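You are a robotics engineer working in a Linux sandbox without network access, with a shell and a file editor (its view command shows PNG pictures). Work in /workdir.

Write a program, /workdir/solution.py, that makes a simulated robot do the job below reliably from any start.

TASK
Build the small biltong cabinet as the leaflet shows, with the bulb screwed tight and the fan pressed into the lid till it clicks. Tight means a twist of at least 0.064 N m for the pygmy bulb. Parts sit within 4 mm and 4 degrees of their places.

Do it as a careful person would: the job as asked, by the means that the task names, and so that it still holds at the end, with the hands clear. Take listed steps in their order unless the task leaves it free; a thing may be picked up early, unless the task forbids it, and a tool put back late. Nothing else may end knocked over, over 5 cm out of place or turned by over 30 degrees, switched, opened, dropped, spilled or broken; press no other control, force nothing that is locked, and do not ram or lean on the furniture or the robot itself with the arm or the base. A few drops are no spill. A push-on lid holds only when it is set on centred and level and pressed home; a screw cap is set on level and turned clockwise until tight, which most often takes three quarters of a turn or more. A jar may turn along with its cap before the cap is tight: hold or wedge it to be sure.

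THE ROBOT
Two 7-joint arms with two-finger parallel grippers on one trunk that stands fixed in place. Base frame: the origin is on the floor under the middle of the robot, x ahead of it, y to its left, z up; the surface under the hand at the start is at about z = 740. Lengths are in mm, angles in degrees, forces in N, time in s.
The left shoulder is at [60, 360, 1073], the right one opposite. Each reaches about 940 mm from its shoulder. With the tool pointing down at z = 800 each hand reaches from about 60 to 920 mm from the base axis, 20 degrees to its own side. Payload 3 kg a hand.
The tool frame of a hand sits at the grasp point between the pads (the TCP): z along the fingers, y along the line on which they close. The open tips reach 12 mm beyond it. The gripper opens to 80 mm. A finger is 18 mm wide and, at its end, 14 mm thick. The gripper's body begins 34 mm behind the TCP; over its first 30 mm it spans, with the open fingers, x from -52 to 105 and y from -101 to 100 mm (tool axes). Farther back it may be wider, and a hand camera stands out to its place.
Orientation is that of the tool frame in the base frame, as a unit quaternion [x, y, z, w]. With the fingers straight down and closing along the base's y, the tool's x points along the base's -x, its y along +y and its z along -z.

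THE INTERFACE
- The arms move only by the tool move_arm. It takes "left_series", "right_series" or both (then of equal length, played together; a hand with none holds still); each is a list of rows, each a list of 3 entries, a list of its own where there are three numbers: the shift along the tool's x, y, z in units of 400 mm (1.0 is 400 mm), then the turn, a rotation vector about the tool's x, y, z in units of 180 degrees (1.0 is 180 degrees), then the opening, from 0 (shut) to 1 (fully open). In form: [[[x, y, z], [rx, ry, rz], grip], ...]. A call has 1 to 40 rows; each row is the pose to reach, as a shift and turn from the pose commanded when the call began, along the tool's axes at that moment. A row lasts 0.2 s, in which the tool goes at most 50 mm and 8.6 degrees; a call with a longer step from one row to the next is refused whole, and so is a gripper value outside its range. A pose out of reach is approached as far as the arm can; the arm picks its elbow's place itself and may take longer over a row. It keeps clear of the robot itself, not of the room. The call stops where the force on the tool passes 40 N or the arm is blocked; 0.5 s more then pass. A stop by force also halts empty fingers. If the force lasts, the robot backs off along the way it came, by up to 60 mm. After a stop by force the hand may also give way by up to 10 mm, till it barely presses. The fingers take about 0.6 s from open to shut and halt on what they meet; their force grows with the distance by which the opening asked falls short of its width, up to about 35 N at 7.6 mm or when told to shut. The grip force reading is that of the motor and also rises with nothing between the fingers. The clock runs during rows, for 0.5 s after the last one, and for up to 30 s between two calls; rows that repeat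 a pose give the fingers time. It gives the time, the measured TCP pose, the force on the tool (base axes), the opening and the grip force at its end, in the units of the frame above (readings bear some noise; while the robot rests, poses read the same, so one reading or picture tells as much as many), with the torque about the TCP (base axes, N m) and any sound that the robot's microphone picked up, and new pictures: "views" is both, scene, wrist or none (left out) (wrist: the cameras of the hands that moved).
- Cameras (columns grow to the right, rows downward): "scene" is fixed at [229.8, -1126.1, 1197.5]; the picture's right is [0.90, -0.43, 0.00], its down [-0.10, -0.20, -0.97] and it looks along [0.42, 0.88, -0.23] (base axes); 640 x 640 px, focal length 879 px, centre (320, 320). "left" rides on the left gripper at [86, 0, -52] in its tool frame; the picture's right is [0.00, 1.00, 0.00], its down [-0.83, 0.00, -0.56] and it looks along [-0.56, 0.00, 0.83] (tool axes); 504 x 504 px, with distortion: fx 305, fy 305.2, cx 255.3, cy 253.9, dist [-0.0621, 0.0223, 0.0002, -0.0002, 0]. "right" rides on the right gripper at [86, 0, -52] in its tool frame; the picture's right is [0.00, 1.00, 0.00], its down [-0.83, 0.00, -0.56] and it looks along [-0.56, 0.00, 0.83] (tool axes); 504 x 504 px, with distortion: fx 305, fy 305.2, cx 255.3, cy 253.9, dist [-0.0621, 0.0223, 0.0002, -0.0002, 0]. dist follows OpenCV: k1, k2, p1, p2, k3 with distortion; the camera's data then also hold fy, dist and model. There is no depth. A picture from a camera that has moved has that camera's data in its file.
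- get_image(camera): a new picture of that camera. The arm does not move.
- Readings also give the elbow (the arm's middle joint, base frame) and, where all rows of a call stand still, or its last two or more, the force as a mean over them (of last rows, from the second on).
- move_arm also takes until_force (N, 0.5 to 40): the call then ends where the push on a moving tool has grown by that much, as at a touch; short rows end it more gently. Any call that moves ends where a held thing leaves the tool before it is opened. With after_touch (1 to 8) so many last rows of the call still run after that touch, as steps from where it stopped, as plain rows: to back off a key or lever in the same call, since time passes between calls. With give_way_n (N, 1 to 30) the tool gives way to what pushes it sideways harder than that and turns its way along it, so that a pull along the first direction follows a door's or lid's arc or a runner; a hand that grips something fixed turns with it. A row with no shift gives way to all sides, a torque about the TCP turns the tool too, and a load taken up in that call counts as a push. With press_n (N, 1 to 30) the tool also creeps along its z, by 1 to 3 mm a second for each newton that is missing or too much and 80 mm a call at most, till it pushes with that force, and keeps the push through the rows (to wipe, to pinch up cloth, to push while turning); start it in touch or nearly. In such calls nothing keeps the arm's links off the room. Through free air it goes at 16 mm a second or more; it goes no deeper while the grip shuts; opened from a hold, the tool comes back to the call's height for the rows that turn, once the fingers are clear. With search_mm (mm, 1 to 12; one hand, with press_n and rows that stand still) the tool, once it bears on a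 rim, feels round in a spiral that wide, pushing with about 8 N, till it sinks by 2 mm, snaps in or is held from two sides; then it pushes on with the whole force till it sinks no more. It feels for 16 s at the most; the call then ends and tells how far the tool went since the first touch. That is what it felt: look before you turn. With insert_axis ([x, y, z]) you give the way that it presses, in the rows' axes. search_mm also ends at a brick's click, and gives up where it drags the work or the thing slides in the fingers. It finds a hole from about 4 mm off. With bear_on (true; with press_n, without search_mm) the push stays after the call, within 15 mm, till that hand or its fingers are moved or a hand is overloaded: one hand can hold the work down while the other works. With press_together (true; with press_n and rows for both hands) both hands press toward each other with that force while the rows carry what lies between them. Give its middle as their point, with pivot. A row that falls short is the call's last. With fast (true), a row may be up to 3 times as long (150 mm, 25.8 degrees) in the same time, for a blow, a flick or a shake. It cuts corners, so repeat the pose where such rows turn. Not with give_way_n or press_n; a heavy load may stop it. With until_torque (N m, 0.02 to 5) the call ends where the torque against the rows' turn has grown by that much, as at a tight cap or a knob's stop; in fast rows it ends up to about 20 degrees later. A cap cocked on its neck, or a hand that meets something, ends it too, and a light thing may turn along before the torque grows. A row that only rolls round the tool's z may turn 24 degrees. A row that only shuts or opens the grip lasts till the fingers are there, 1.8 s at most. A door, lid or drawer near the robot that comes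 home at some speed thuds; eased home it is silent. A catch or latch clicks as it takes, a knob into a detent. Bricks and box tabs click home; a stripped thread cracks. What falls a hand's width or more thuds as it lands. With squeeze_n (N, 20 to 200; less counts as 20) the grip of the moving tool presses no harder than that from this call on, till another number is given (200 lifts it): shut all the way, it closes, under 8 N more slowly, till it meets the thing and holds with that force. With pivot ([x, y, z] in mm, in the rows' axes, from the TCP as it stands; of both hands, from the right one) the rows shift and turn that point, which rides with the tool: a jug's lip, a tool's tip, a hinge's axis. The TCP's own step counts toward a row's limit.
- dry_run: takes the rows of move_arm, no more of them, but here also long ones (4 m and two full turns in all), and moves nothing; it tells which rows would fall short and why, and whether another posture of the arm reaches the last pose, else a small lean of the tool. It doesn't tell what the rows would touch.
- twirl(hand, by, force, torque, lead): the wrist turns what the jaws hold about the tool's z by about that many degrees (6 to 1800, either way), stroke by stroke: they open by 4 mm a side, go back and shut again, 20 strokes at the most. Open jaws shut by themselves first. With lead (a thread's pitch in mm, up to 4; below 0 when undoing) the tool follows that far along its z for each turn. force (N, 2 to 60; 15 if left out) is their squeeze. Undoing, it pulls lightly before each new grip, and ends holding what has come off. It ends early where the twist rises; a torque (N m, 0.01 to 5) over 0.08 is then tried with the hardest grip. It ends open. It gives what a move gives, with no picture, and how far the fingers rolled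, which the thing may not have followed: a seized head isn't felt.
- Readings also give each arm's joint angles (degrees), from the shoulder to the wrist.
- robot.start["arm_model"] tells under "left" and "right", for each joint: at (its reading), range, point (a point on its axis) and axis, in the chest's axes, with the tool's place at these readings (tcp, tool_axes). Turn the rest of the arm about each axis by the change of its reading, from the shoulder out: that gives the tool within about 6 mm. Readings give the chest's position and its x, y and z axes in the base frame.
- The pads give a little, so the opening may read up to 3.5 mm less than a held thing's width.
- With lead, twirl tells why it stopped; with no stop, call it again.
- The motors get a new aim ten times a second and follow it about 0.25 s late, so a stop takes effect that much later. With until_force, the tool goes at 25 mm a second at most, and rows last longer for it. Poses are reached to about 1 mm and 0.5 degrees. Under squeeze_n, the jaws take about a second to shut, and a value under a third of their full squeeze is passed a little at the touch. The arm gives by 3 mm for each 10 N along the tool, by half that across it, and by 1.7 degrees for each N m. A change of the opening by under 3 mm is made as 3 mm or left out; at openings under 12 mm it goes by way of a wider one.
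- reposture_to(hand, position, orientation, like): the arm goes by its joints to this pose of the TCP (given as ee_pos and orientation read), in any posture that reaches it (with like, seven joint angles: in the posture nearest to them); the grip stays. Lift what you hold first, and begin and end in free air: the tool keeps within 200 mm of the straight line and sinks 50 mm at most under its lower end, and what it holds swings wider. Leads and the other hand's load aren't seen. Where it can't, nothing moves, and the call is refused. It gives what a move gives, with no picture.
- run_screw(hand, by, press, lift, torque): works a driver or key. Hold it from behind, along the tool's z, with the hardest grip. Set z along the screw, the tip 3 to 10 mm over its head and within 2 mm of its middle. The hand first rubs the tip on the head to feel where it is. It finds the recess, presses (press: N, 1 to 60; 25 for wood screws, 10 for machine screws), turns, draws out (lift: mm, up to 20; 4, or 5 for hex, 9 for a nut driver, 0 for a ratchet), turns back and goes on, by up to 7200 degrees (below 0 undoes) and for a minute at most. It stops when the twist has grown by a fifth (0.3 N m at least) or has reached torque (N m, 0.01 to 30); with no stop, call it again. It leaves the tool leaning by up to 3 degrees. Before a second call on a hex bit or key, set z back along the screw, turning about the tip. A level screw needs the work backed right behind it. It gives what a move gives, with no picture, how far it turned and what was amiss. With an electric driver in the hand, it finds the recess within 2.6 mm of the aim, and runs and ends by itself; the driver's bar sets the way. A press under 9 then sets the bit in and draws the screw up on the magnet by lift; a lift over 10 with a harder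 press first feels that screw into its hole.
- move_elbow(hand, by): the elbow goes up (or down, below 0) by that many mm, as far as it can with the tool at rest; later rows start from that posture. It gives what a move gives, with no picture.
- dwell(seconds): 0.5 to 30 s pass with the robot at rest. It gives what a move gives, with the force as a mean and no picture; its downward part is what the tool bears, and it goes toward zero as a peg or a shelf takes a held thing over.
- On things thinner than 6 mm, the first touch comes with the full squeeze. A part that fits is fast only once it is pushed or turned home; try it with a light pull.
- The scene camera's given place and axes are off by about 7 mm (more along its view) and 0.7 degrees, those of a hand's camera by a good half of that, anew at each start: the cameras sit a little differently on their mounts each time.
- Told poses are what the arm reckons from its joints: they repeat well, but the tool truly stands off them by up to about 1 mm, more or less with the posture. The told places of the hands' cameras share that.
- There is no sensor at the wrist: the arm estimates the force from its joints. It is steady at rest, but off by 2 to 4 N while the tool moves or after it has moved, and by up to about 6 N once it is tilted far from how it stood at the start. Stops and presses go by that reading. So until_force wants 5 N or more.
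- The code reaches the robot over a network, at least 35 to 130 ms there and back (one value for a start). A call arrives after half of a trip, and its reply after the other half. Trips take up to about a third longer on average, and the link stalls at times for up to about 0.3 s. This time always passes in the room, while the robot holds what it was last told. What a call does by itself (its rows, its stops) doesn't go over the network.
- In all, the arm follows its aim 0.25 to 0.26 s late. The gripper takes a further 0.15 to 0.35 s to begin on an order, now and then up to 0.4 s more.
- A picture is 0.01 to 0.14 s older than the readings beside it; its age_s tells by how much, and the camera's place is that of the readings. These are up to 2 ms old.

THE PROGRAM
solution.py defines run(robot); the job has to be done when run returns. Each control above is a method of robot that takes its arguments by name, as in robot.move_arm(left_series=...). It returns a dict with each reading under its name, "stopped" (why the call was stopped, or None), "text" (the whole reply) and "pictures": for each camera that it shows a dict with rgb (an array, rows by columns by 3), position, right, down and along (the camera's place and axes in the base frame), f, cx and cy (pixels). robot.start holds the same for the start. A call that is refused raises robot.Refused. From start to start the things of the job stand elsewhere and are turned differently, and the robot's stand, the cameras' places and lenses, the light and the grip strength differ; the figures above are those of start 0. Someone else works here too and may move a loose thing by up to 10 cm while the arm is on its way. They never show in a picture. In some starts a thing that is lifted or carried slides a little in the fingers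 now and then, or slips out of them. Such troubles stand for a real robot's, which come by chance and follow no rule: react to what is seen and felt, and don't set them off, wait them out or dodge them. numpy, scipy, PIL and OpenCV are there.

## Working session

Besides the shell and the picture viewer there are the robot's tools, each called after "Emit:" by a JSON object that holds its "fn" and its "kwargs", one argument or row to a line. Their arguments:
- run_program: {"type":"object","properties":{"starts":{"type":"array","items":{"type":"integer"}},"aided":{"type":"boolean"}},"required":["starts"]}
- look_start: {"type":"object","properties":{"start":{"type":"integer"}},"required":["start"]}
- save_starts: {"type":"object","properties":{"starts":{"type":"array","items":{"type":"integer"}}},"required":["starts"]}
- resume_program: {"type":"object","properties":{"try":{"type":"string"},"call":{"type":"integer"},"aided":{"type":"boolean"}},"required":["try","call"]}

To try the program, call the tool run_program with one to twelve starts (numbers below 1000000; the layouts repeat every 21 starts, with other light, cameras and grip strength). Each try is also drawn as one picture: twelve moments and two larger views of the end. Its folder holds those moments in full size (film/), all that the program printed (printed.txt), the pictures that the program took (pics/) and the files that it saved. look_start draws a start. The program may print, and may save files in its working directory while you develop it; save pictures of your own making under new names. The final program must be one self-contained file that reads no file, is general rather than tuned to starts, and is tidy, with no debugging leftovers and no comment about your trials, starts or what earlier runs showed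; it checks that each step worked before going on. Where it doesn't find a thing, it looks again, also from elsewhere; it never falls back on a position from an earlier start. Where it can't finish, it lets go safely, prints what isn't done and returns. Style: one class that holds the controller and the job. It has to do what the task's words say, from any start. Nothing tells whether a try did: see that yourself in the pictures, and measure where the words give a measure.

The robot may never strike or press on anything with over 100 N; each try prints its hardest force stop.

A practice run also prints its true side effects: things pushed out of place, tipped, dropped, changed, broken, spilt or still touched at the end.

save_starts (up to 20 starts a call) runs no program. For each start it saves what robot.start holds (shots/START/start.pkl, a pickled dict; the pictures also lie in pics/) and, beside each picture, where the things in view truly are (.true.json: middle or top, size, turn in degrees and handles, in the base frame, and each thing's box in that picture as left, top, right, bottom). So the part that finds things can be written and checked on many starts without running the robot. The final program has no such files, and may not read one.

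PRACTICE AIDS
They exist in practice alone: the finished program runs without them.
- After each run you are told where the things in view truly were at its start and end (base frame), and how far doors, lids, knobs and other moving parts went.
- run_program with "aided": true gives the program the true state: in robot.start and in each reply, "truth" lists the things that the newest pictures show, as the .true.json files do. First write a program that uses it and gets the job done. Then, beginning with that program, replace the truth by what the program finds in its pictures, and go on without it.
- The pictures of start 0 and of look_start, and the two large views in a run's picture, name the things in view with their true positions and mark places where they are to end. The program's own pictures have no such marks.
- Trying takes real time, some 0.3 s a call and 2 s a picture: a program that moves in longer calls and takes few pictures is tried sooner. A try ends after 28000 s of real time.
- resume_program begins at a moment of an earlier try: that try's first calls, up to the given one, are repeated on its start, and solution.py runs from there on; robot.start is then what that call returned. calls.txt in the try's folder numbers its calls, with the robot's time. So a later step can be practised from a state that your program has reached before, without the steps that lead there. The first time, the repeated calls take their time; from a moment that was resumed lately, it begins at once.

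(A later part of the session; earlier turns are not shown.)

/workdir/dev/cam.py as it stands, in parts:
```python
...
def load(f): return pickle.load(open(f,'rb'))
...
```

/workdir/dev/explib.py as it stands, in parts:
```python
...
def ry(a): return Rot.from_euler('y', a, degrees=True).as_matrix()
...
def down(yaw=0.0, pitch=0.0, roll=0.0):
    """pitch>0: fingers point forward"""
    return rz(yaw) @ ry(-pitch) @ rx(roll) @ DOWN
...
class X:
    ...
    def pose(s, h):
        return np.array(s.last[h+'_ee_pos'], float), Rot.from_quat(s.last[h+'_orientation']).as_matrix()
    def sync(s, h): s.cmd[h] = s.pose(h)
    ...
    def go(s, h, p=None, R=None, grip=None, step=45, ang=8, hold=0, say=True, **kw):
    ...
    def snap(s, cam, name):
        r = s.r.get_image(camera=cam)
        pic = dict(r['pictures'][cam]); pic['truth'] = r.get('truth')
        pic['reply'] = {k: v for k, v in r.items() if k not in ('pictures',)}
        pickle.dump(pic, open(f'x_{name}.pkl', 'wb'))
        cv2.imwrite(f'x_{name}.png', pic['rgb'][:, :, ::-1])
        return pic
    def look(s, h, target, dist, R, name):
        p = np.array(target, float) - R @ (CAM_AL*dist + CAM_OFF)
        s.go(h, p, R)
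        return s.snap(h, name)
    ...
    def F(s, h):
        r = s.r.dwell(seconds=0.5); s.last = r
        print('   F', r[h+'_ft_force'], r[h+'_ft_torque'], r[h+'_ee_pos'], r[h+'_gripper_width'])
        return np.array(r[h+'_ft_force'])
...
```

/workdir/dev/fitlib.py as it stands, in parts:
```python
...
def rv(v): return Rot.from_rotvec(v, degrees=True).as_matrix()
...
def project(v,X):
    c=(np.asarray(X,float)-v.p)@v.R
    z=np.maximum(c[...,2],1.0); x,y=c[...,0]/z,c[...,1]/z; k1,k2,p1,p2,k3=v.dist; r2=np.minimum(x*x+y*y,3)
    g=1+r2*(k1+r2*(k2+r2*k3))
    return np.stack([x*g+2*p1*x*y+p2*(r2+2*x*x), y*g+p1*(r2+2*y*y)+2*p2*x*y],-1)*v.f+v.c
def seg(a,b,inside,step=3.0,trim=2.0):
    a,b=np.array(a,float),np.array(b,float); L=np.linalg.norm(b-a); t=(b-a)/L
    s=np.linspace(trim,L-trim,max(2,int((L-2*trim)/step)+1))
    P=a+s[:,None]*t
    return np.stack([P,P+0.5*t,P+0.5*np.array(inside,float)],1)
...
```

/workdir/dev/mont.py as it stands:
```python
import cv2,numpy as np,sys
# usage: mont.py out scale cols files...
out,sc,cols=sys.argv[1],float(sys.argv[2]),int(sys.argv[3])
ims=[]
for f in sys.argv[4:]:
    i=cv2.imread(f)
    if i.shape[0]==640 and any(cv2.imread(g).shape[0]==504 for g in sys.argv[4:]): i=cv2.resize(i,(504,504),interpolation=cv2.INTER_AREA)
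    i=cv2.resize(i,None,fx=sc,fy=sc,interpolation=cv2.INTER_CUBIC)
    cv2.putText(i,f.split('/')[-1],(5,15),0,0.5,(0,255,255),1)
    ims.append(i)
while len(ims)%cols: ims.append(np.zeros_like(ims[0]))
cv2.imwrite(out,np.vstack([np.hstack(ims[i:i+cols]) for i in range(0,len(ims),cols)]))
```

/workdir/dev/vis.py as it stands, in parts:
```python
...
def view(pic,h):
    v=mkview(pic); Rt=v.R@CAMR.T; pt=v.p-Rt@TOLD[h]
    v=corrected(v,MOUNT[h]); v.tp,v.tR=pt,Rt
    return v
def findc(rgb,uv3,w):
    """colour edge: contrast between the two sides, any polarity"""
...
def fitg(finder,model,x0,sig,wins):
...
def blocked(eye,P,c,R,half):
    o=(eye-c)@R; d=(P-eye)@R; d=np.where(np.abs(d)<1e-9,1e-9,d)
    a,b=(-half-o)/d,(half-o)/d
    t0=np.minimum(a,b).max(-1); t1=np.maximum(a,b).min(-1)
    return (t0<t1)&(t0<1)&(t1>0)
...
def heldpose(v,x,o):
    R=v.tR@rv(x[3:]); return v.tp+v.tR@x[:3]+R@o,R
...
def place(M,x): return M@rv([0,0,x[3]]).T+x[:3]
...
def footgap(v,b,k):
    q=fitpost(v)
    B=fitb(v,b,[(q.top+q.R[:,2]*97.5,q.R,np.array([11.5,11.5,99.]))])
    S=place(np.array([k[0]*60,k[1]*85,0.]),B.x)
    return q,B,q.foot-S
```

```bash
cd /workdir; head -34 runs/012_start0/printed.txt | cut -c1-200
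```

```text
   gap [-1.65 -0.68  2.59] inhand [ 0.02 -0.07  0.14  0.08  0.6   0.06] tcp [661.41  78.98 949.52] F [-2.9, -2.1, 1.7] [0.21, -0.23, 0.11] t 403.3
WANT [0, 0]
   gap [ 2.53 -0.07  2.28] inhand [ 0.39 -0.05 -0.25  0.06 -0.15 -0.1 ] tcp [663.72  79.75 948.83] F [-1.6, -1.8, 0.2] [0.09, -0.15, 0.11] t 405.1
   gap [2.83 0.13 0.34] inhand [ 0.38 -0.08  0.12  0.03 -0.17  0.04] tcp [663.94  79.59 947.26] F [-0.8, -1.2, 4.6] [0.08, 0.03, 0.16] t 406.5
WANT [0, 0]
   gap [-0.99  0.71  2.01] inhand [ 0.36 -0.08  0.15  0.03 -0.15  0.02] tcp [660.64  79.64 948.96] F [-0.3, -1.9, 3.3] [0.19, -0.05, 0.17] t 409.4
   gap [ 0.17  0.64 -1.31] inhand [ 0.42 -0.02 -0.33  0.02 -0.35 -0.34] tcp [660.86  79.74 945.16] F [-1.0, -1.1, 2.5] [0.03, -0.26, 0.25] t 410.8
WANT [0.4, 0]
   gap [-0.64  0.22  1.79] inhand [ 0.32 -0.07  0.15  0.04 -0.12 -0.03] tcp [660.93  79.15 948.74] F [-2.1, -3.5, 0.8] [0.32, -0.26, 0.06] t 413.6
   gap [ 0.18  0.3  -1.63] inhand [ 0.48 -0.04 -0.36  0.02 -0.37 -0.28] tcp [661.07  79.42 944.81] F [-0.7, -3.2, 2.0] [0.26, -0.12, 0.18] t 415.0
WANT [0.8, 0]
   gap [-1.37 -0.33  2.36] inhand [ 0.07 -0.03  0.02  0.06  0.31 -0.18] tcp [661.25  78.74 949.17] F [-1.6, -2.2, 2.0] [0.28, -0.24, 0.14] t 417.9
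   gap [-0.03 -0.06 -1.45] inhand [ 0.36 -0.06 -0.06  0.02 -0.17 -0.15] tcp [661.55  78.72 945.28] F [0.6, -0.7, 3.0] [0.07, -0.01, 0.1] t 419.3
WANT [1.2, 0]
   gap [ 0.1  -0.34 -1.39] inhand [ 0.21 -0.04  3.75  0.04  0.03 -0.17] tcp [662.44  78.74 949.15] F [1.2, -2.6, 2.8] [0.23, 0.01, 0.06] t 422.1
   gap [ 0.27 -0.69 -3.41] inhand [ 0.36 -0.06  1.49  0.03 -0.17 -0.12] tcp [662.59  78.63 944.87] F [-0.8, -2.1, 1.0] [0.25, -0.02, -0.01] t 423.6
WANT [-0.4, 0]
   gap [-0.3  -0.    0.16] inhand [ 0.22 -0.06  2.    0.05  0.05 -0.01] tcp [661.94  79.12 948.96] F [-0.9, -0.8, 2.3] [0.0, -0.13, 0.08] t 426.4
   gap [ 0.19 -0.06 -1.82] inhand [ 0.41 -0.09  0.12  0.03 -0.18  0.07] tcp [661.87  78.93 945.1 ] F [-1.2, -1.0, 1.9] [0.02, -0.11, 0.0] t 427.8
WANT [-0.8, 0]
   gap [-0.46  0.69  1.42] inhand [ 0.36 -0.04  0.52  0.03 -0.17 -0.2 ] tcp [661.03  79.64 948.74] F [-1.3, -2.9, 1.6] [0.24, -0.22, 0.09] t 430.6
   gap [-0.08  0.52 -0.8 ] inhand [ 0.39 -0.06 -1.12  0.04 -0.26 -0.09] tcp [661.25  79.7  944.88] F [-0.3, -4.0, 3.0] [0.36, -0.03, 0.14] t 432.0
WANT [-1.2, 0]
   gap [-1.84  0.07  2.26] inhand [ 0.3  -0.05 -0.2   0.05 -0.13 -0.12] tcp [659.94  79.21 948.86] F [-1.3, -2.6, 1.4] [0.22, -0.15, 0.05] t 434.9
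   gap [-1.45  0.12  0.67] inhand [ 0.29 -0.04 -0.23  0.02 -0.09 -0.23] tcp [660.13  79.14 947.24] F [-0.5, -2.3, 5.6] [0.3, -0.04, 0.03] t 436.3
WANT [0, 0.4]
   gap [-1.11  0.45  2.45] inhand [ 0.19 -0.04 -0.11  0.06  0.17 -0.14] tcp [661.13  79.53 949.14] F [0.1, -2.9, 1.8] [0.35, -0.1, 0.04] t 439.1
   gap [-0.13  0.45 -0.43] inhand [ 0.3  -0.07 -1.07  0.02 -0.21 -0.08] tcp [661.16  79.41 945.3 ] F [-1.0, -1.8, 2.0] [0.17, -0.17, 0.06] t 440.5
WANT [0, 0.8]
   gap [-0.45  1.17  0.5 ] inhand [ 0.23 -0.05  1.77  0.05  0.   -0.09] tcp [661.55  80.22 949.07] F [-0.5, -1.5, -0.8] [0.08, 0.01, 0.09] t 443.3
   gap [ 0.09  0.66 -1.64] inhand [ 0.37 -0.07  0.12  0.05 -0.17 -0.02] tcp [661.64  79.95 945.27] F [0.1, -1.1, 0.4] [0.06, 0.15, 0.13] t 444.8
WANT [0, 1.2]
   gap [-0.34  1.3   0.28] inhand [ 0.32 -0.06  2.07  0.06 -0.05 -0.11] tcp [661.43  80.21 949.15] F [-1.0, -0.2, 1.5] [0.0, -0.09, 0.01] t 447.7
   gap [ 0.13  0.68 -1.19] inhand [ 0.46 -0.07 -0.32  0.06 -0.22 -0.01] tcp [661.55  80.11 945.29] F [-2.1, -1.0, 2.0] [-0.02, -0.19, 0.11] t 449.2
```

```bash
cd /workdir; cat >> dev/explib.py <<'EOF'

import vis
np.set_printoptions(precision=2,suppress=True)
def mv(x,h,ds,**kw):
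    """rows: cumulative world shifts from the commanded pose"""
    R=x.pose(h)[1]
    rows=[[(R.T@np.array(d,float)/400).tolist(),[0,0,0],x.grip[h]] for d in ds]
    x.last=x.r.move_arm(**{h+'_series':rows},**kw); x.sync(h); return x.last
def to(x,h,p,R=None,**kw):
    x.sync(h); kw.setdefault('say',False); kw.setdefault('step',40); return x.go(h,p,R,**kw)
def truth(x,*names,cam='scene'):
    r = x.r.get_image(camera=cam)
    for t in r['truth']:
        if any(n in t['name'] for n in names): print('   T', t['name'], t['centre'], t['yaw'], t['tilt'], t['foot_top_z'])
def keep(r,h,name):
    pic=dict(r['pictures'][h]); pic['truth']=r.get('truth'); pic['reply']={k:v for k,v in r.items() if k!='pictures'}
    pickle.dump(pic, open(f'x_{name}.pkl', 'wb')); cv2.imwrite(f'x_{name}.png', pic['rgb'][:, :, ::-1]); return pic
EOF
cat > dev/e9.py <<'EOF'
def run(robot):
    x = X(robot); h='left'; x.grip[h]=0
    b=np.array([610.04,169.49,774.3,-5.44]); R=down(b[3])
    for n,(P,k) in enumerate(((None,(1,-1)),((738,417),(-1,-1)),((802,353),(1,1)),((802,417),(-1,1)))):
        S=place(np.array([k[0]*60,k[1]*85,0.]),b)
        if P:
            to(x,h,[P[0],P[1],1030],down(0),grip=0.55); to(x,h,[P[0],P[1],965],down(0),step=25)
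            to(x,h,[P[0],P[1],918.5],down(0),step=15); to(x,h,None,grip=0,hold=2)
            mv(x,h,[[0,0,z] for z in (8,20,40,70,110,150,190,212)]); print(x.last[h+'_ee_pos'])
            to(x,h,[S[0],S[1],1130],R); to(x,h,[S[0],S[1],985],R)
        to(x,h,[S[0],S[1],962],R,step=6)
        r=mv(x,h,[[0,0,z] for z in (6,10,7,4,2,0)],views='wrist')
        for t in range(5):
            v=vis.view(keep(r,h,f'p{n}_{t}'),h); q,B,g=vis.footgap(v,b,k); print(n,'gap',g,q.x,B.x)
            d=-g; d[2]=0
            r=mv(x,h,[d+[0,0,z] for z in (6,10,6,2,-2,-6,-9,-g[2]+1,-g[2]-1,-g[2]-3,-g[2]-3.5)])
            z=r[h+'_ee_pos'][2]; print('   depth',v.tp[2]-z-g[2],r[h+'_ft_force'])
            if v.tp[2]-z-g[2]>2: break
            r=mv(x,h,[[0,0,z] for z in (8,16,24,28,24,21,18)],views='wrist')
        r=mv(x,h,[[0,0,-z] for z in np.arange(2,28,2)],until_force=7); print('   seat',r[h+'_ee_pos'],r[h+'_ft_force'],r['stopped'])
        to(x,h,None,grip=0.5,hold=2); mv(x,h,[[0,0,z] for z in (10,25,50,80,100)])
    truth(x,'post','base')
    x.look(h,[610,170,945],230,down(0,-20),'tops0')
    x.look(h,[610,170,945],230,down(-90,-20),'tops1')
    to(x,h,[650,400,1050],down(0))
    x.look(h,[750,555,916],150,down(90,-10),'rack0')
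    to(x,h,[690,539.5,1000],down(90),grip=0.4); to(x,h,[690,539.5,940],down(90),step=25); x.snap(h,'prepanel')
    to(x,h,[690,539.5,894],down(90),step=15,say=True); x.snap(h,'prepanel1'); to(x,h,None,grip=0,hold=2,say=True)
    mv(x,h,[[0,0,z] for z in (8,20,40,70,110,150,190,216)]); x.snap(h,'panel0'); x.F(h); truth(x,'panel')
    C=place(np.array([-15.5,-85,0.]),b)
    to(x,h,[C[0],C[1],1110],R,say=True); to(x,h,[C[0],C[1],1103],R,say=True); x.snap(h,'panel1'); truth(x,'panel')
EOF
cat dev/explib.py dev/e9.py > solution.py
```

```text
(no output)
```

Emit:
{"fn": "resume_program", "kwargs": {
  "try": "011_start0",
  "call": 244,
  "aided": true
}}

```text
start 0: the program ran to its end; ended at 516 s after 67 calls; force stops 0; side effects: bb side0 is still touched; picture: runs/013_start0/film.png
truly, at the start (base frame, mm): cabinet base middle [822.0, 193.0, 768.0], turned -79.0 degrees; grooved post middle [738.0, 417.0, 843.0], turned -90.0 degrees; grooved post middle [738.0, 353.0, 843.0], turned -90.0 degrees; grooved post middle [802.0, 417.0, 843.0], turned -90.0 degrees; grooved post middle [802.0, 353.0, 843.0], turned -90.0 degrees; clear wide panel middle [810.0, 555.0, 832.0], turned -90.0 degrees; notched end panel middle [690.0, 555.0, 832.0], turned -90.0 degrees; clear wide panel middle [870.0, 555.0, 832.0], turned -90.0 degrees; notched end panel middle [750.0, 555.0, 832.0], turned -90.0 degrees; hanging rod middle [660.0, -150.0, 764.0], turned -90.0 degrees; hanging rod middle [694.0, -150.0, 764.0], turned -90.0 degrees; hanging rod middle [730.0, -150.0, 764.0], turned -90.0 degrees; slotted drip shield middle [867.0, 5.0, 778.0], turned -105.0 degrees; cabinet lid middle [883.0, -187.0, 756.0], turned -95.0 degrees;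 pygmy bulb middle [670.0, 15.0, 771.0], turned -90.0 degrees; blue fan middle [746.0, -2.0, 756.0], turned -81.0 degrees
truly, at the end (base frame, mm): cabinet base middle [611.0, 170.0, 768.0], turned -95.0 degrees; grooved post middle [543.0, 91.0, 847.0], turned -95.0 degrees; grooved post middle [663.0, 80.0, 847.0], turned -95.0 degrees; grooved post middle [559.0, 260.0, 847.0], turned -95.0 degrees; grooved post middle [678.0, 249.0, 847.0], turned -95.0 degrees; clear wide panel middle [810.0, 555.0, 832.0], turned -90.0 degrees; notched end panel middle [601.0, 85.0, 1041.0], turned 175.0 degrees; clear wide panel middle [870.0, 555.0, 832.0], turned -90.0 degrees; notched end panel middle [750.0, 555.0, 832.0], turned -90.0 degrees; hanging rod middle [660.0, -150.0, 764.0], turned -90.0 degrees; hanging rod middle [694.0, -150.0, 764.0], turned -90.0 degrees; hanging rod middle [730.0, -150.0, 764.0], turned -90.0 degrees; slotted drip shield middle [611.0, 170.0, 813.0], turned -85.0 degrees; cabinet lid middle [883.0, -187.0, 756.0], turned -95.0 degrees; blue fan middle [746.0, -2.0, 756.0], turned -81.0 degrees
-0.06 15.66] [ 0.55 -0.05 -0.22 -0.    0.15 -0.23] [609.15 169.4  774.3   -5.4 ]
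   depth 3.3799752572587067 [1.0, -3.3, 2.5]
   seat [558.9, 259.9, 922.6] [0.3, -2.1, 1.7] stopped in row 13 (left hand): the force on the tool changed by as much as was asked; the commanded pose now lies on the row's line, as far along as the tool got
   T cabinet base [611.0, 170.0, 768.0] -95.0 0 [740.0, 797.0]
   T grooved post [543.0, 91.0, 847.0] -95.0 0 [750.0, 945.0]
   T grooved post [663.0, 80.0, 847.0] -95.0 0 [750.0, 945.0]
   T grooved post [559.0, 260.0, 847.0] -95.0 0 [750.0, 945.0]
   T grooved post [678.0, 249.0, 847.0] -95.0 0 [750.0, 945.0]
left t 493.0 at [ 616.6  169.6 1089.7] err [-0.8 -0.4 -0.2] [-0.04  0.28 -0.23] F [-2.1, -2.8, 1.4] T [0.32, -0.2, -0.1] w 40.0 0.1 q [-3.0, 20.7, 23.9, 87.5, -1.2, 92.6, 20.8]  
left t 496.2 at [ 609.8  162.6 1089.1] err [-0.2 -0.  -0.8] [-0.04  0.46 -0.25] F [-0.9, -3.3, 0.4] T [0.38, -0.09, 0.01] w 40.0 0.1 q [-4.1, 12.5, 32.3, 101.1, -24.3, 79.6, -55.4]  
left t 502.3 at [750.7 569.9 988.1] err [0.7 0.3 1.2] [ 0.02 -0.24  0.1 ] F [-2.5, -3.2, 2.9] T [0.29, -0.18, 0.07] w 40.0 0.0 q [-21.7, 37.8, 3.4, 75.4, 7.9, 70.0, 68.3]  
left t 506.4 at [689.9 540.3 893.3] err [-0.1  0.8 -0.7] [0.08 0.24 0.08] F [-2.0, -1.6, 2.7] T [0.16, -0.25, 0.08] w 32.0 0.1 q [-15.6, 30.6, -0.3, 102.6, 0.0, 47.2, 74.3]  
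left t 508.1 at [689.9 540.5 893.4] err [0.  0.2 0.1] [0.08 0.08 0.08] F [-2.1, -1.2, 2.4] T [0.14, -0.24, 0.07] w 4.0 35.4 q [-15.6, 30.5, -0.3, 102.6, 0.0, 47.1, 74.3]  
   F [-0.1, -2.9, 1.3] [0.19, -0.05, -0.15] [689.3, 540.5, 1109.4] 4.0
   T clear wide panel [810.0, 555.0, 832.0] -90.0 0 [748.0, 916.0]
   T notched end panel [689.0, 555.0, 1048.0] -90.0 0 [964.0, 1132.0]
   T clear wide panel [870.0, 555.0, 832.0] -90.0 0 [748.0, 916.0]
   T notched end panel [750.0, 555.0, 832.0] -90.0 0 [748.0, 916.0]
left t 514.6 at [ 585.8   86.  1109.9] err [-0.8 -0.3 -0.1] [ 0.1  -0.35  0.05] F [-0.4, -1.3, 0.9] T [0.14, 0.12, 0.11] w 4.0 34.9 q [7.5, 6.7, 21.1, 104.9, -2.8, 68.7, 24.1]  
left t 515.5 at [ 586.8   86.3 1102.9] err [ 0.2 -0.  -0.1] [-0.21  0.47  0.17] F [0.4, -2.1, 0.6] T [0.17, 0.08, -0.02] w 4.0 34.6 q [7.4, 7.3, 21.0, 105.0, -2.4, 68.5, 23.8]  
   T clear wide panel [810.0, 555.0, 832.0] -90.0 0 [748.0, 916.0]
   T notched end panel [601.0, 85.0, 1042.0] 175.0 1 [957.0, 1126.0]
   T clear wide panel [870.0, 555.0, 832.0] -90.0 0 [748.0, 916.0]
   T notched end panel [750.0, 555.0, 832.0] -90.0 0 [748.0, 916.0]
```

```bash
cd /workdir; grep -E "gap|depth|seat" runs/013_start0/printed.txt | cut -c1-120; python dev/mont.py /tmp/m.png 1 3 runs/013_start0/x_{tops0,tops1,rack0,prepanel1,panel0,panel1}.png
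```

```text
0 gap [-1.15 -1.17 14.4 ] [ 0.33 -0.07  0.15  0.03 -0.16 -0.08] [610.1  170.1  774.3   -5.41]
   depth 3.547623285392433 [-1.3, -1.3, 0.6]
   seat [663.6, 79.9, 922.4] [-1.4, -1.3, 1.6] stopped in row 13 (left hand): the force on the tool changed by as much a
1 gap [ 0.05 -0.88 15.89] [ 0.05 -0.06 -0.64  0.02  0.17  0.01] [609.8  170.43 774.3   -5.41]
   depth 4.261568771385896 [-2.1, -4.2, -0.2]
   seat [543.4, 91.3, 921.8] [-0.2, -1.5, 3.0] stopped in row 12 (left hand): the force on the tool changed by as much a
2 gap [-0.49  0.21 15.78] [ 0.53 -0.12 -0.52  0.19  0.34  0.13] [609.5  169.62 774.3   -5.36]
   depth 3.4771823578714702 [-1.9, -1.8, 2.3]
   seat [678.7, 248.6, 922.3] [-1.8, -2.1, 3.3] stopped in row 13 (left hand): the force on the tool changed by as much 
3 gap [ 0.17 -0.06 15.66] [ 0.55 -0.05 -0.22 -0.    0.15 -0.23] [609.15 169.4  774.3   -5.4 ]
   depth 3.3799752572587067 [1.0, -3.3, 2.5]
   seat [558.9, 259.9, 922.6] [0.3, -2.1, 1.7] stopped in row 13 (left hand): the force on the tool changed by as much a
```

View /tmp/m.png

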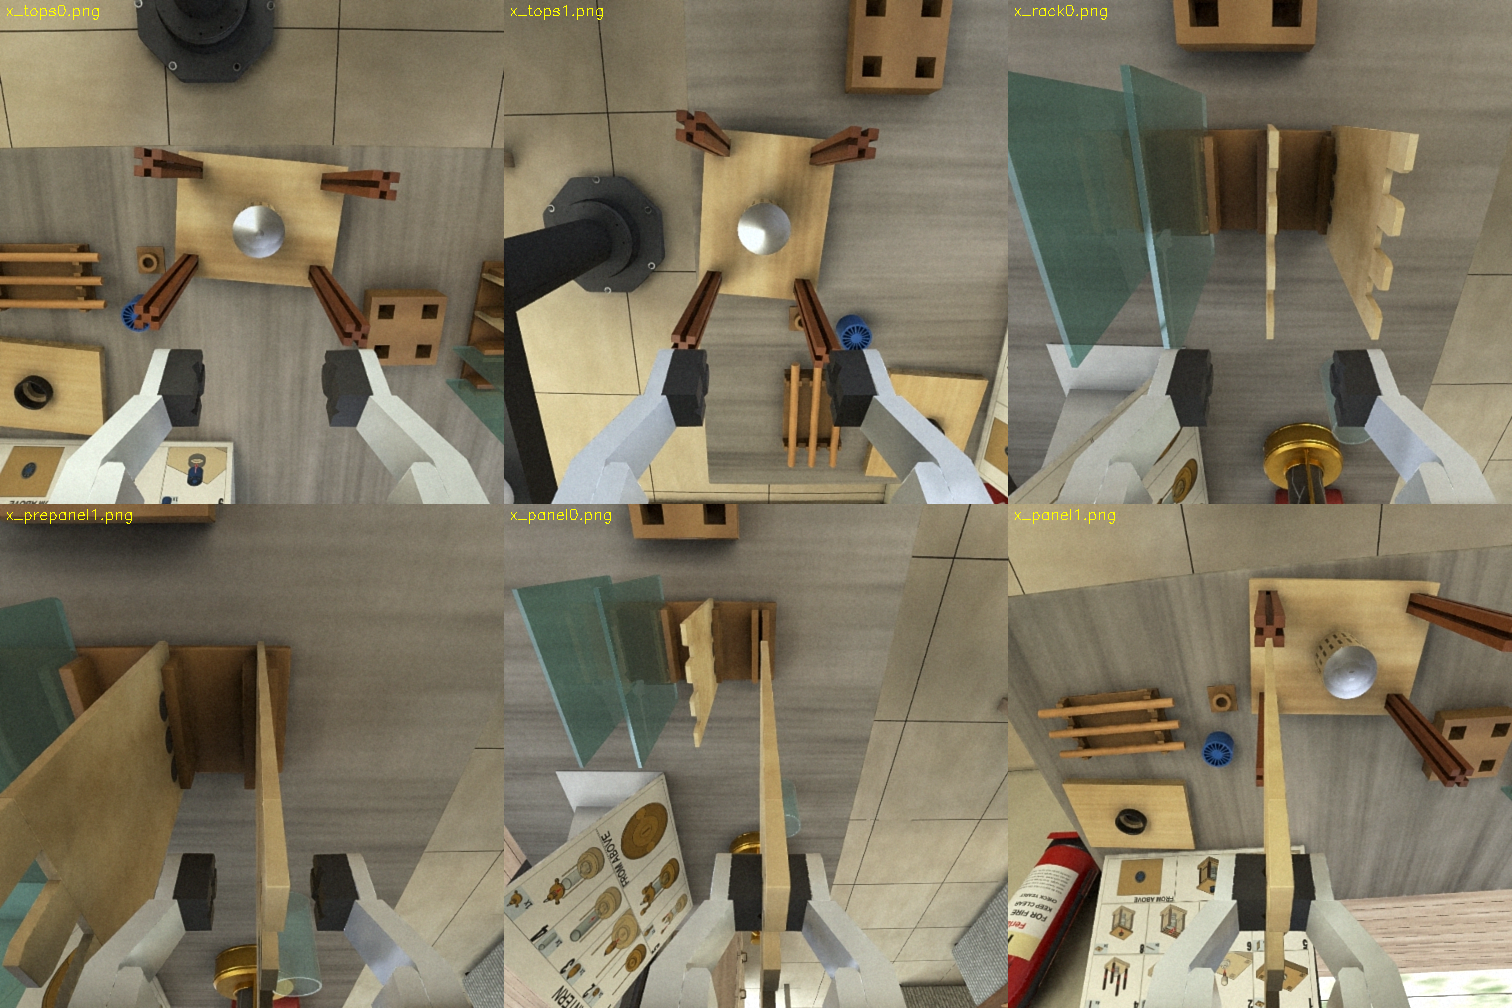

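```bash
cd /workdir; cat >> dev/vis.py <<'EOF'
def outline(pts,z,step,trim):
    out=[]
    for a,b in zip(pts,pts[1:]+pts[:1]):
        t=np.subtract(b,a); t=t/np.linalg.norm(t)
        out.append(seg((*a,z),(*b,z),(-t[1],t[0],0),step,trim))
    return np.concatenate(out)
_q=[(10,-2.5),(4,-2.5),(4,2.5),(10,2.5),(10,10)]
TOP=outline([tuple(rv([0,0,90*k])[:2,:2]@np.array(p,float)) for k in range(4) for p in _q],0,1.0,1.2)
def fittop(v,x0,boxes=()):
    x0=np.array(x0,float); P=place(TOP,x0); keep=project(v,P[:,0])[:,1]<345
    for c,R,half in boxes: keep&=~blocked(v.p,P[:,0],c,R,half)
    if keep.sum()<20: return None
    x,r,ok,sd=fitg(lambda u,w:findc(v.rgb,u,w),lambda x:project(v,place(TOP[keep],x)),x0,[2,2,.01,1],(3,2,1.5,1))
    return NS(x=x,r=r,ok=ok,sd=sd,uv=project(v,place(TOP[keep],x))[:,0])
def panelmodel(w):
    return np.concatenate([seg((w,s*2,0),(w,s*2,168),(0,-s,0),4,3) for s in(1,-1)]+[seg((w,-2,z),(w,2,z),(0,0,1 if z==0 else -1),0.25,1.0) for z in(0,168)])
def fitpanel(v,w,off,top=22.5,x0=np.zeros(6)):
    M=panelmodel(w); o=np.array([-off,0,-top])
    def model(x):
        p,R=heldpose(v,x,o); return project(v,M@R.T+p)
    x,r,ok,sd=fitg(lambda u,w:findc(v.rgb,u,w),model,x0,[2,1,2,.5,1,.2],(6,3,2,1.5,1))
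    p,R=heldpose(v,x,o)
    return NS(x=x,r=r,ok=ok,sd=sd,top=p,R=R,foot=p+R[:,2]*168,uv=model(x)[:,0])
def show(v,uvs,crops,out,s=480):
    ims=[]
    for (x,y,r) in crops:
        x,y=int(x),int(y); x=min(max(x,r),504-r); y=min(max(y,r),504-r); k=s/(2*r)
        im=cv2.resize((255*(v.rgb[y-r:y+r,x-r:x+r]/255)**0.7).astype(np.uint8),(s,s),interpolation=cv2.INTER_CUBIC)
        for uv in uvs:
            for u in uv: cv2.circle(im,(int((u[0]-x+r+.5)*k),int((u[1]-y+r+.5)*k)),1,(0,255,0),-1)
        ims.append(im)
    im=np.hstack(ims)
    if out: cv2.imwrite(out,im[:,:,::-1])
    return im
EOF
python - <<'EOF'
import sys; sys.path.insert(0,'dev')
import pickle; from vis import *
np.set_printoptions(precision=2,suppress=True)
b=np.array([610.04,169.49,774.3,-5.44])
for n in ('tops0','tops1','panel1'):
    v=view(pickle.load(open(f'runs/013_start0/x_{n}.pkl','rb')),'left'); uvs=[]; boxes=[]
    if n=='panel1':
        q=fitpanel(v,55,15.5); print(q.x,q.sd,q.foot,np.median(abs(q.r)),q.r[-18:]); uvs.append(q.uv); boxes=[(q.top+q.R[:,2]*84,q.R,np.array([56,3,85.]))]
    for k in ((1,-1),(-1,-1),(1,1),(-1,1)):
        S=place(np.array([k[0]*60,k[1]*85,170.]),b)
        T=fittop(v,[*S,b[3]],boxes)
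        if T: print(n,k,T.x-[*S,b[3]],T.sd,np.median(abs(T.r)).round(2),T.ok.mean().round(2)); uvs.append(T.uv)
show(v,uvs,[(262,125,25),(270,385,40),(270,460,40)],'/tmp/m.png')
EOF
```

```text
tops0 (1, -1) [-0.05  0.18 -0.   -0.18] [0.08 0.07 0.01 0.44] 0.11 0.93
tops0 (-1, -1) [-0.37  0.3  -0.    0.06] [0.06 0.07 0.01 0.4 ] 0.19 0.98
tops0 (1, 1) [0.27 1.59 0.   0.12] [0.09 0.07 0.01 0.46] 0.1 0.97
tops0 (-1, 1) [-0.5   1.23  0.   -0.07] [0.06 0.06 0.01 0.35] 0.09 1.0
tops1 (-1, -1) [-0.75 -0.41  0.    0.26] [0.12 0.11 0.01 0.69] 0.07 1.0
tops1 (1, 1) [-0.15  1.09  0.    0.07] [0.06 0.06 0.01 0.38] 0.12 0.86
tops1 (-1, 1) [-0.9   0.66 -0.   -0.12] [0.07 0.06 0.01 0.39] 0.15 0.86
[ 6.83 -0.9  -4.37 -0.37 -1.22 -0.04] [0.7  0.14 0.66 0.04 0.23 0.2 ] [597.19  84.55 962.26] 0.337141467250226 [-0.2  -0.07 -0.   -0.07 -0.    0.01  0.01  0.12  0.13 -0.1  -0.06 -0.04
 -0.03 -0.02 -0.01 -0.01 -0.01  0.  ]
panel1 (1, -1) [ 0.48  0.06  0.   -0.14] [0.22 0.13 0.01 0.75] 0.07 1.0
panel1 (-1, -1) [ 0.07  0.05 -0.   -0.3 ] [0.06 0.06 0.01 0.36] 0.1 0.98
panel1 (1, 1) [ 0.82  1.78 -0.    0.07] [0.11 0.09 0.01 0.54] 0.15 0.96
panel1 (-1, 1) [0.01 1.16 0.   0.04] [0.22 0.19 0.01 0.98] 0.87 0.11
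```

View /tmp/m.png

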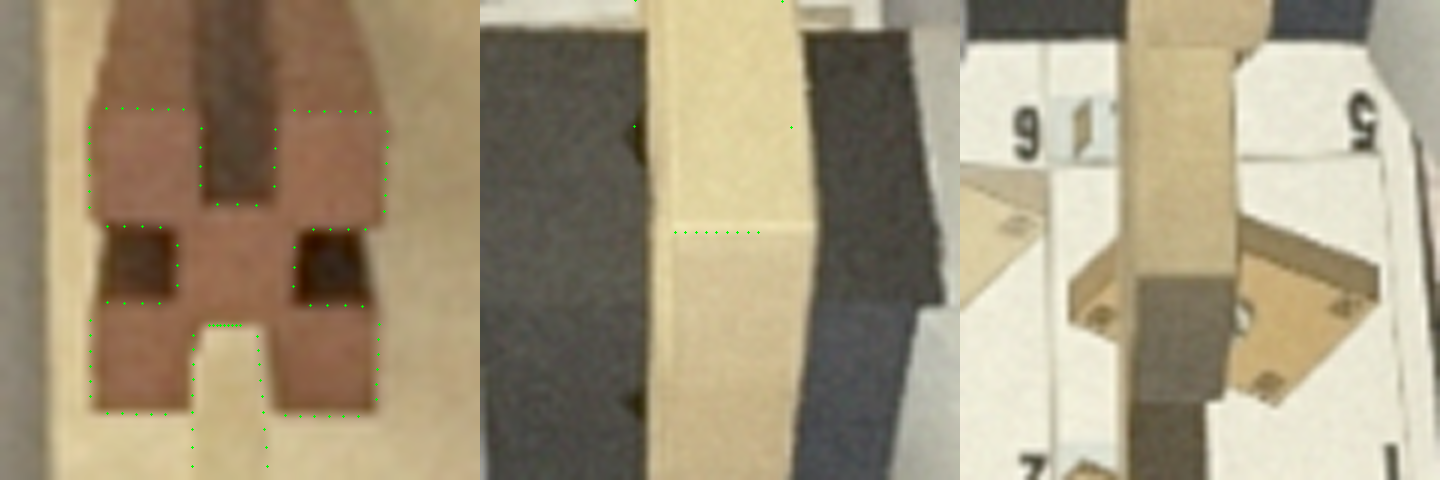

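```bash
cd /workdir; python - <<'EOF'
s=open('dev/vis.py').read()
s=s.replace("for s in(1,-1)]+[seg((w,-2,z)","for s in(1,)]+[seg((w,-2,z)").replace("x0,[2,1,2,.5,1,.2],(6,3,2,1.5,1))","x0,[2,.3,.5,.1,1,.1],(6,3,2,1.5,1))")
open('dev/vis.py','w').write(s)
EOF
tail -2 runs/013_start0/calls.txt
cat > dev/e10.py <<'EOF'
def pgap(v,b,w,off,near):
    q=vis.fitpanel(v,w,off)
    S=place(np.array([near[0]*60,near[1]*85,170.5]),b)
    T=vis.fittop(v,[*S,b[3]],[(q.top+q.R[:,2]*84,q.R,np.array([w+1,3,85.]))])
    corner=q.foot+q.R[:,0]*w
    g=(corner-(T.x[:3]-5*v.tR[:,0]))
    yaw=(np.degrees(np.arctan2(q.R[1,0],q.R[0,0]))-b[3]+45)%90-45
    print('   gap',g,'yaw',round(yaw,2),'tilt',np.degrees(q.R[2,:2]),'inhand',q.x,'post',T.x-[*S,b[3]])
    return g,yaw
def run(robot):
    x = X(robot); h='left'; x.grip[h]=0
    b=np.array([610.04,169.8,774.3,-5.42]); R=down(b[3])
    to(x,h,x.pose(h)[0]+[0,0,-6],R)
    r=mv(x,h,[[0,0,z] for z in (6,10,7,4,2,0)],views='wrist')
    for n,want in enumerate(([0,0],[0,0.8],[0,1.3],[0,1.8],[0,-0.8],[0,-1.3],[0,-1.8],[1.5,0],[2.2,0],[-1.5,0],[-2.2,0],[0,0])):
        print('WANT',want)
        v=vis.view(keep(r,h,f'h{n}'),h); g,yaw=pgap(v,b,55,15.5,(-1,-1))
        d=np.r_[np.array(want)-g[:2],4-g[2]]
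        r=mv(x,h,[d+[0,0,z] for z in (6,10,7,4,2,0)],views='wrist')
        v=vis.view(r['pictures'][h],h); g,yaw=pgap(v,b,55,15.5,(-1,-1))
        r=mv(x,h,[[0,0,-z] for z in (2,4,g[2]+1.5,g[2]+3,g[2]+3)])
        print('   depth',round(v.tp[2]-r[h+'_ee_pos'][2]-g[2],1),r[h+'_ft_force'],r[h+'_ft_torque'])
        if n<11: r=mv(x,h,[[0,0,z] for z in (3,8,14,11,9)],views='wrist')
    if v.tp[2]-r[h+'_ee_pos'][2]-g[2]>2:
        r=mv(x,h,[[0,0,-z] for z in np.arange(4,158,4)],until_force=8); print('   down',r[h+'_ee_pos'],r[h+'_ft_force'],r['stopped'])
        r=mv(x,h,[[0,0,-z] for z in np.arange(2,20,2)],until_force=8); print('   seat',r[h+'_ee_pos'],r[h+'_ft_force'],r['stopped'])
        truth(x,'post','end panel'); x.snap(h,'seated')
        to(x,h,None,grip=0.3,hold=2); mv(x,h,[[0,0,z] for z in (10,25,50,80,100)]); truth(x,'post','end panel'); x.snap(h,'done')
EOF
cat dev/explib.py dev/e10.py > solution.py
```

```text
310 515.6 s get_image
311 515.7 s get_image
```

Emit:
{"fn": "resume_program", "kwargs": {
  "try": "013_start0",
  "call": 311,
  "aided": true
}}

```text
start 0: the program ran to its end; ended at 592 s after 45 calls; force stops 0; side effects: none; picture: runs/014_start0/film.png
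truly, at the start (base frame, mm): cabinet base middle [822.0, 193.0, 768.0], turned -79.0 degrees; grooved post middle [738.0, 417.0, 843.0], turned -90.0 degrees; grooved post middle [738.0, 353.0, 843.0], turned -90.0 degrees; grooved post middle [802.0, 417.0, 843.0], turned -90.0 degrees; grooved post middle [802.0, 353.0, 843.0], turned -90.0 degrees; clear wide panel middle [810.0, 555.0, 832.0], turned -90.0 degrees; notched end panel middle [690.0, 555.0, 832.0], turned -90.0 degrees; clear wide panel middle [870.0, 555.0, 832.0], turned -90.0 degrees; notched end panel middle [750.0, 555.0, 832.0], turned -90.0 degrees; hanging rod middle [660.0, -150.0, 764.0], turned -90.0 degrees; hanging rod middle [694.0, -150.0, 764.0], turned -90.0 degrees; hanging rod middle [730.0, -150.0, 764.0], turned -90.0 degrees; slotted drip shield middle [867.0, 5.0, 778.0], turned -105.0 degrees; cabinet lid middle [883.0, -187.0, 756.0], turned -95.0 degrees; pygmy bulb middle [670.0, 15.0, 771.0], turned -90.0 degrees; blue fan middle [746.0, -2.0, 756.0], turned -81.0 degrees
truly, at the end (base frame, mm): cabinet base middle [611.0, 170.0, 768.0], turned -95.0 degrees; grooved post middle [543.0, 91.0, 847.0], turned -95.0 degrees; grooved post middle [663.0, 79.0, 847.0], turned -95.0 degrees; grooved post middle [559.0, 260.0, 847.0], turned -95.0 degrees; grooved post middle [678.0, 249.0, 847.0], turned -95.0 degrees; clear wide panel middle [810.0, 555.0, 832.0], turned -90.0 degrees; notched end panel middle [604.0, 85.0, 859.0], turned 174.0 degrees; clear wide panel middle [870.0, 555.0, 832.0], turned -90.0 degrees; notched end panel middle [750.0, 555.0, 832.0], turned -90.0 degrees; hanging rod middle [660.0, -150.0, 764.0], turned -90.0 degrees; hanging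 rod middle [694.0, -150.0, 764.0], turned -90.0 degrees; hanging rod middle [730.0, -150.0, 764.0], turned -90.0 degrees; slotted drip shield middle [611.0, 170.0, 813.0], turned -85.0 degrees; cabinet lid middle [883.0, -187.0, 756.0], turned -95.0 degrees; blue fan middle [746.0, -2.0, 756.0], turned -81.0 degrees
p [1.5  0.3  3.93] yaw -0.47 tilt [-0.11  0.12] inhand [ 1.38 -0.03  0.15 -0.05  0.03 -0.  ] post [-0.36  0.07 -0.   -0.18]
   depth 2.2 [-1.6, -1.8, 0.8] [0.24, -0.28, -0.01]
WANT [2.2, 0]
   gap [1.35 0.49 6.59] yaw -0.47 tilt [-0.09  0.14] inhand [ 1.36 -0.04  0.19 -0.09  0.04 -0.  ] post [-0.16  0.   -0.   -0.42]
   gap [2.38 0.08 4.11] yaw -0.47 tilt [-0.11  0.13] inhand [ 1.37 -0.03  0.17 -0.07  0.04 -0.  ] post [-0.04 -0.22 -0.   -0.04]
   depth 2.9 [-0.3, -2.2, 0.4] [0.24, -0.12, 0.06]
WANT [-1.5, 0]
   gap [2.34 0.08 6.1 ] yaw -0.47 tilt [-0.11  0.14] inhand [ 1.36 -0.02  0.17 -0.08  0.03 -0.  ] post [-0.1  -0.04 -0.   -0.07]
   gap [-1.87 -0.6   3.43] yaw -0.47 tilt [0.02 0.09] inhand [ 1.6  -0.05  0.16 -0.05  0.18 -0.  ] post [-0.36 -0.1  -0.   -0.11]
   depth 2.5 [-1.6, -2.3, 2.5] [0.28, -0.2, 0.16]
WANT [-2.2, 0]
   gap [-2.45 -0.54  6.6 ] yaw -0.46 tilt [0.12 0.1 ] inhand [ 1.73 -0.07  0.16 -0.05  0.28 -0.01] post [-0.26 -0.   -0.   -0.01]
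   gap [-1.88  0.59  3.8 ] yaw -0.46 tilt [0.11 0.09] inhand [ 1.73 -0.07  0.16 -0.04  0.28 -0.01] post [-0.38 -0.16 -0.   -0.28]
   depth 2.4 [0.7, -2.2, 1.7] [0.25, 0.01, 0.07]
WANT [0, 0]
   gap [-2.57  0.58  6.67] yaw -0.46 tilt [0.39 0.08] inhand [ 2.12 -0.14  0.17 -0.03  0.54 -0.01] post [-0.91  0.06 -0.   -0.29]
   gap [ 1.79 -0.29  3.82] yaw -0.46 tilt [-0.12  0.16] inhand [ 1.35 -0.03  0.19 -0.1   0.05 -0.  ] post [-0.86  0.06 -0.    0.11]
   depth 3.4 [0.0, -1.8, 0.5] [0.21, 0.04, 0.05]
   down [588.9, 85.8, 930.8] [-0.6, -2.9, 3.3] None
   seat [589.0, 86.0, 920.2] [-0.3, -1.9, 1.9] stopped in row 9 (left hand): the force on the tool changed by as much as was asked; the commanded pose now lies on the row's line, as far along as the tool got
   T grooved post [543.0, 91.0, 847.0] -95.0 0 [750.0, 945.0]
   T grooved post [663.0, 79.0, 847.0] -95.0 0 [750.0, 945.0]
   T grooved post [559.0, 260.0, 847.0] -95.0 0 [750.0, 945.0]
   T grooved post [678.0, 249.0, 847.0] -95.0 0 [750.0, 945.0]
   T notched end panel [604.0, 85.0, 859.0] 174.0 0 [775.0, 943.0]
   T notched end panel [750.0, 555.0, 832.0] -90.0 0 [748.0, 916.0]
   T grooved post [543.0, 91.0, 847.0] -95.0 0 [750.0, 945.0]
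   T grooved post [663.0, 79.0, 847.0] -95.0 0 [750.0, 945.0]
   T grooved post [559.0, 260.0, 847.0] -95.0 0 [750.0, 945.0]
   T grooved post [678.0, 249.0, 847.0] -95.0 0 [750.0, 945.0]
   T notched end panel [604.0, 85.0, 859.0] 174.0 0 [775.0, 943.0]
   T notched end panel [750.0, 555.0, 832.0] -90.0 0 [748.0, 916.0]
```

```bash
cd /workdir; cut -c1-170 runs/014_start0/printed.txt | head -30
```

```text
WANT [0, 0]
   gap [-2.21  0.6   6.02] yaw -0.46 tilt [0.23 0.08] inhand [ 2.02 -0.12  0.17 -0.03  0.36 -0.01] post [-0.4  -0.17 -0.   -0.37]
   gap [ 2.14 -0.34  3.89] yaw -0.48 tilt [-0.25  0.15] inhand [ 1.3  -0.04  0.19 -0.09 -0.1  -0.  ] post [-0.17 -0.07 -0.   -0.04]
   depth 2.6 [-2.5, -2.7, 1.0] [0.28, -0.21, 0.0]
WANT [0, 0.8]
   gap [ 2.18 -0.47  6.48] yaw -0.47 tilt [-0.29  0.11] inhand [ 1.25 -0.04  0.18 -0.07 -0.15 -0.  ] post [-0.18 -0.16 -0.   -0.15]
   gap [-1.67  1.29  3.63] yaw -0.46 tilt [0.21 0.09] inhand [ 1.99 -0.14  0.19 -0.04  0.36 -0.01] post [-0.11  0.    0.   -0.09]
   depth 3.0 [-3.0, -3.3, 2.7] [0.37, -0.45, 0.1]
WANT [0, 1.3]
   gap [-2.52  0.58  6.61] yaw -0.47 tilt [0.31 0.08] inhand [ 2.17 -0.13  0.17 -0.03  0.46 -0.01] post [-0.02  0.85 -0.   -0.28]
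   gap [2.46 0.96 3.59] yaw -0.47 tilt [-0.24  0.13] inhand [ 1.28 -0.04  0.19 -0.09 -0.1  -0.  ] post [-0.41  0.75  0.   -0.09]
   depth 3.4 [0.7, -2.4, 0.9] [0.12, 0.11, 0.19]
WANT [0, 1.8]
   gap [2.38 1.86 5.71] yaw -0.48 tilt [-0.18  0.15] inhand [ 1.34 -0.06  0.2  -0.09 -0.05 -0.  ] post [-0.16 -0.08 -0.    0.  ]
   gap [-1.8   1.5   4.23] yaw -0.47 tilt [0.22 0.09] inhand [ 2.   -0.13  0.18 -0.04  0.37 -0.01] post [-0.04 -0.18 -0.    0.12]
   depth 2.8 [-0.2, -3.3, 0.6] [0.27, -0.01, 0.02]
WANT [0, -0.8]
   gap [-2.26  0.65  6.35] yaw -0.47 tilt [0.24 0.09] inhand [ 2.06 -0.11  0.17 -0.03  0.39 -0.01] post [-0.09  0.82 -0.   -0.2 ]
   gap [ 2.45 -0.51  3.39] yaw -0.46 tilt [-0.22  0.16] inhand [ 1.29 -0.04  0.19 -0.09 -0.09 -0.  ] post [-0.16  0.94  0.   -0.04]
   depth 2.5 [-2.5, -2.8, -0.2] [0.32, -0.26, 0.05]
WANT [0, -1.3]
   gap [ 2.36 -0.51  5.9 ] yaw -0.47 tilt [-0.27  0.14] inhand [ 1.26 -0.03  0.18 -0.08 -0.12 -0.  ] post [ 0.1   0.88 -0.   -0.15]
   gap [-2.03 -1.59  4.63] yaw -0.47 tilt [0.25 0.11] inhand [ 2.   -0.12  0.2  -0.06  0.4  -0.01] post [-0.08  1.29 -0.   -0.04]
   depth -0.1 [-1.4, -2.3, 7.0] [0.14, -0.27, 0.03]
WANT [0, -1.8]
   gap [-2.26 -0.05  6.07] yaw -0.47 tilt [0.3 0.1] inhand [ 1.95 -0.1   0.19 -0.06  0.44 -0.01] post [-0.23 -0.28 -0.   -0.12]
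   gap [ 1.83 -2.3   3.26] yaw -0.47 tilt [-0.15  0.16] inhand [ 1.28 -0.02  0.18 -0.09 -0.01 -0.  ] post [-0.1   0.07 -0.   -0.03]
   depth 0.2 [0.3, -1.9, 7.9] [0.23, 0.1, 0.0]
WANT [1.5, 0]
   gap [ 1.61 -2.38  5.93] yaw -0.46 tilt [-0.12  0.11] inhand [ 1.39 -0.03  0.15 -0.05  0.03 -0.  ] post [-0.26  0.11 -0.   -0.14]
```

```bash
cd /workdir; tail -1 runs/014_start0/calls.txt
cat > dev/e11.py <<'EOF'
def run(robot):
    x = X(robot); h='left'; x.grip[h]=0.3
    b=np.array([610.04,169.8,774.3,-5.42])
    for n,(px,w,off,C,yaw,near,pitch) in enumerate(((750,55,15.5,(0,85),0,(-1,1),0),(810,80,45,(-60,0),-90,(-1,1),0),(870,80,45,(60,0),-90,(1,1),7))):
        Rp=down(90); Rg=ry(-pitch)@Rp
        P=np.array([px,555-off,893.5])
        if pitch:
            to(x,h,[750,450,1040],Rg,grip=0.4); to(x,h,[830,P[1],980],Rg,say=True); x.snap(h,f'rack{n}')
            to(x,h,P+[-2,0,40],Rg,say=True)
        else:
            to(x,h,[700,450,1050],Rp,grip=0.4); to(x,h,P+[0,0,90],Rp);x.snap(h,f'rack{n}'); to(x,h,P+[0,0,45],Rp,step=25)
        to(x,h,P,Rg,step=15,say=True); x.snap(h,f'pre{n}'); to(x,h,None,grip=0,hold=2,say=True); x.snap(h,f'shut{n}'); truth(x,'panel')
        mv(x,h,[[0,0,z] for z in (4,8,14,20,30,40)]); x.F(h); x.snap(h,f'lift{n}'); truth(x,'panel')
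        if pitch: to(x,h,[750,P[1],1000],Rp,say=True); to(x,h,[700,P[1],1110],Rp)
        else: mv(x,h,[[-z/5,0,z] for z in (30,70,110,150,176)])
        v=vis.view(x.snap(h,f'held{n}'),h); q=vis.fitpanel(v,w,off); print('inhand',q.x,np.median(abs(q.r)),q.r[-18:])
        R=down(b[3]+yaw); T=place(np.array([*C,0.]),b)+R[:,0]*off
        to(x,h,[650,350,1110],down(0)); to(x,h,[T[0],T[1],1110],R,say=True); to(x,h,[T[0],T[1],1100],R)
        r=mv(x,h,[[0,0,z] for z in (6,10,7,4,2,0)],views='wrist')
        for t in range(4):
            v=vis.view(keep(r,h,f'h{n}_{t}'),h); p,Rq=vis.heldpose(v,q.x,np.array([-off,0,-22.5]))
            S=place(np.array([near[0]*60,near[1]*85,170.5]),b)
            Tp=vis.fittop(v,[*S,b[3]],[(p+Rq[:,2]*84,Rq,np.array([w+1,3,85.]))])
            g=p+Rq[:,2]*168+Rq[:,0]*w-(Tp.x[:3]-5*v.tR[:,0]); print('gap',g,Tp.x-[*S,b[3]],(np.degrees(np.arctan2(Rq[1,0],Rq[0,0]))-b[3]+45)%90-45)
            d=-g; d[2]=0
            r=mv(x,h,[d+[0,0,z] for z in (6,10,6,2,-2,-g[2]+1,-g[2]-1,-g[2]-3,-g[2]-3.5)])
            z=r[h+'_ee_pos'][2]; print('   depth',v.tp[2]-z-g[2],r[h+'_ft_force'])
            if v.tp[2]-z-g[2]>2: break
            r=mv(x,h,[[0,0,z] for z in (8,16,20,16,13,10)],views='wrist')
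        else: return
        r=mv(x,h,[[0,0,-z] for z in np.arange(4,158,4)],until_force=8); print('   down',r[h+'_ee_pos'],r[h+'_ft_force'],r['stopped'])
        r=mv(x,h,[[0,0,-z] for z in np.arange(2,20,2)],until_force=8); print('   seat',r[h+'_ee_pos'],r[h+'_ft_force'],r['stopped'])
        to(x,h,None,grip=0.3,hold=2); mv(x,h,[[0,0,z] for z in (10,25,50,80,100)]); truth(x,'post','panel')
    x.look(h,[610,170,945],230,down(0,-20),'tops0')
    to(x,h,[450,550,1050],down(0))
EOF
cat dev/explib.py dev/e11.py > solution.py
```

```text
356 591.8 s get_image
```

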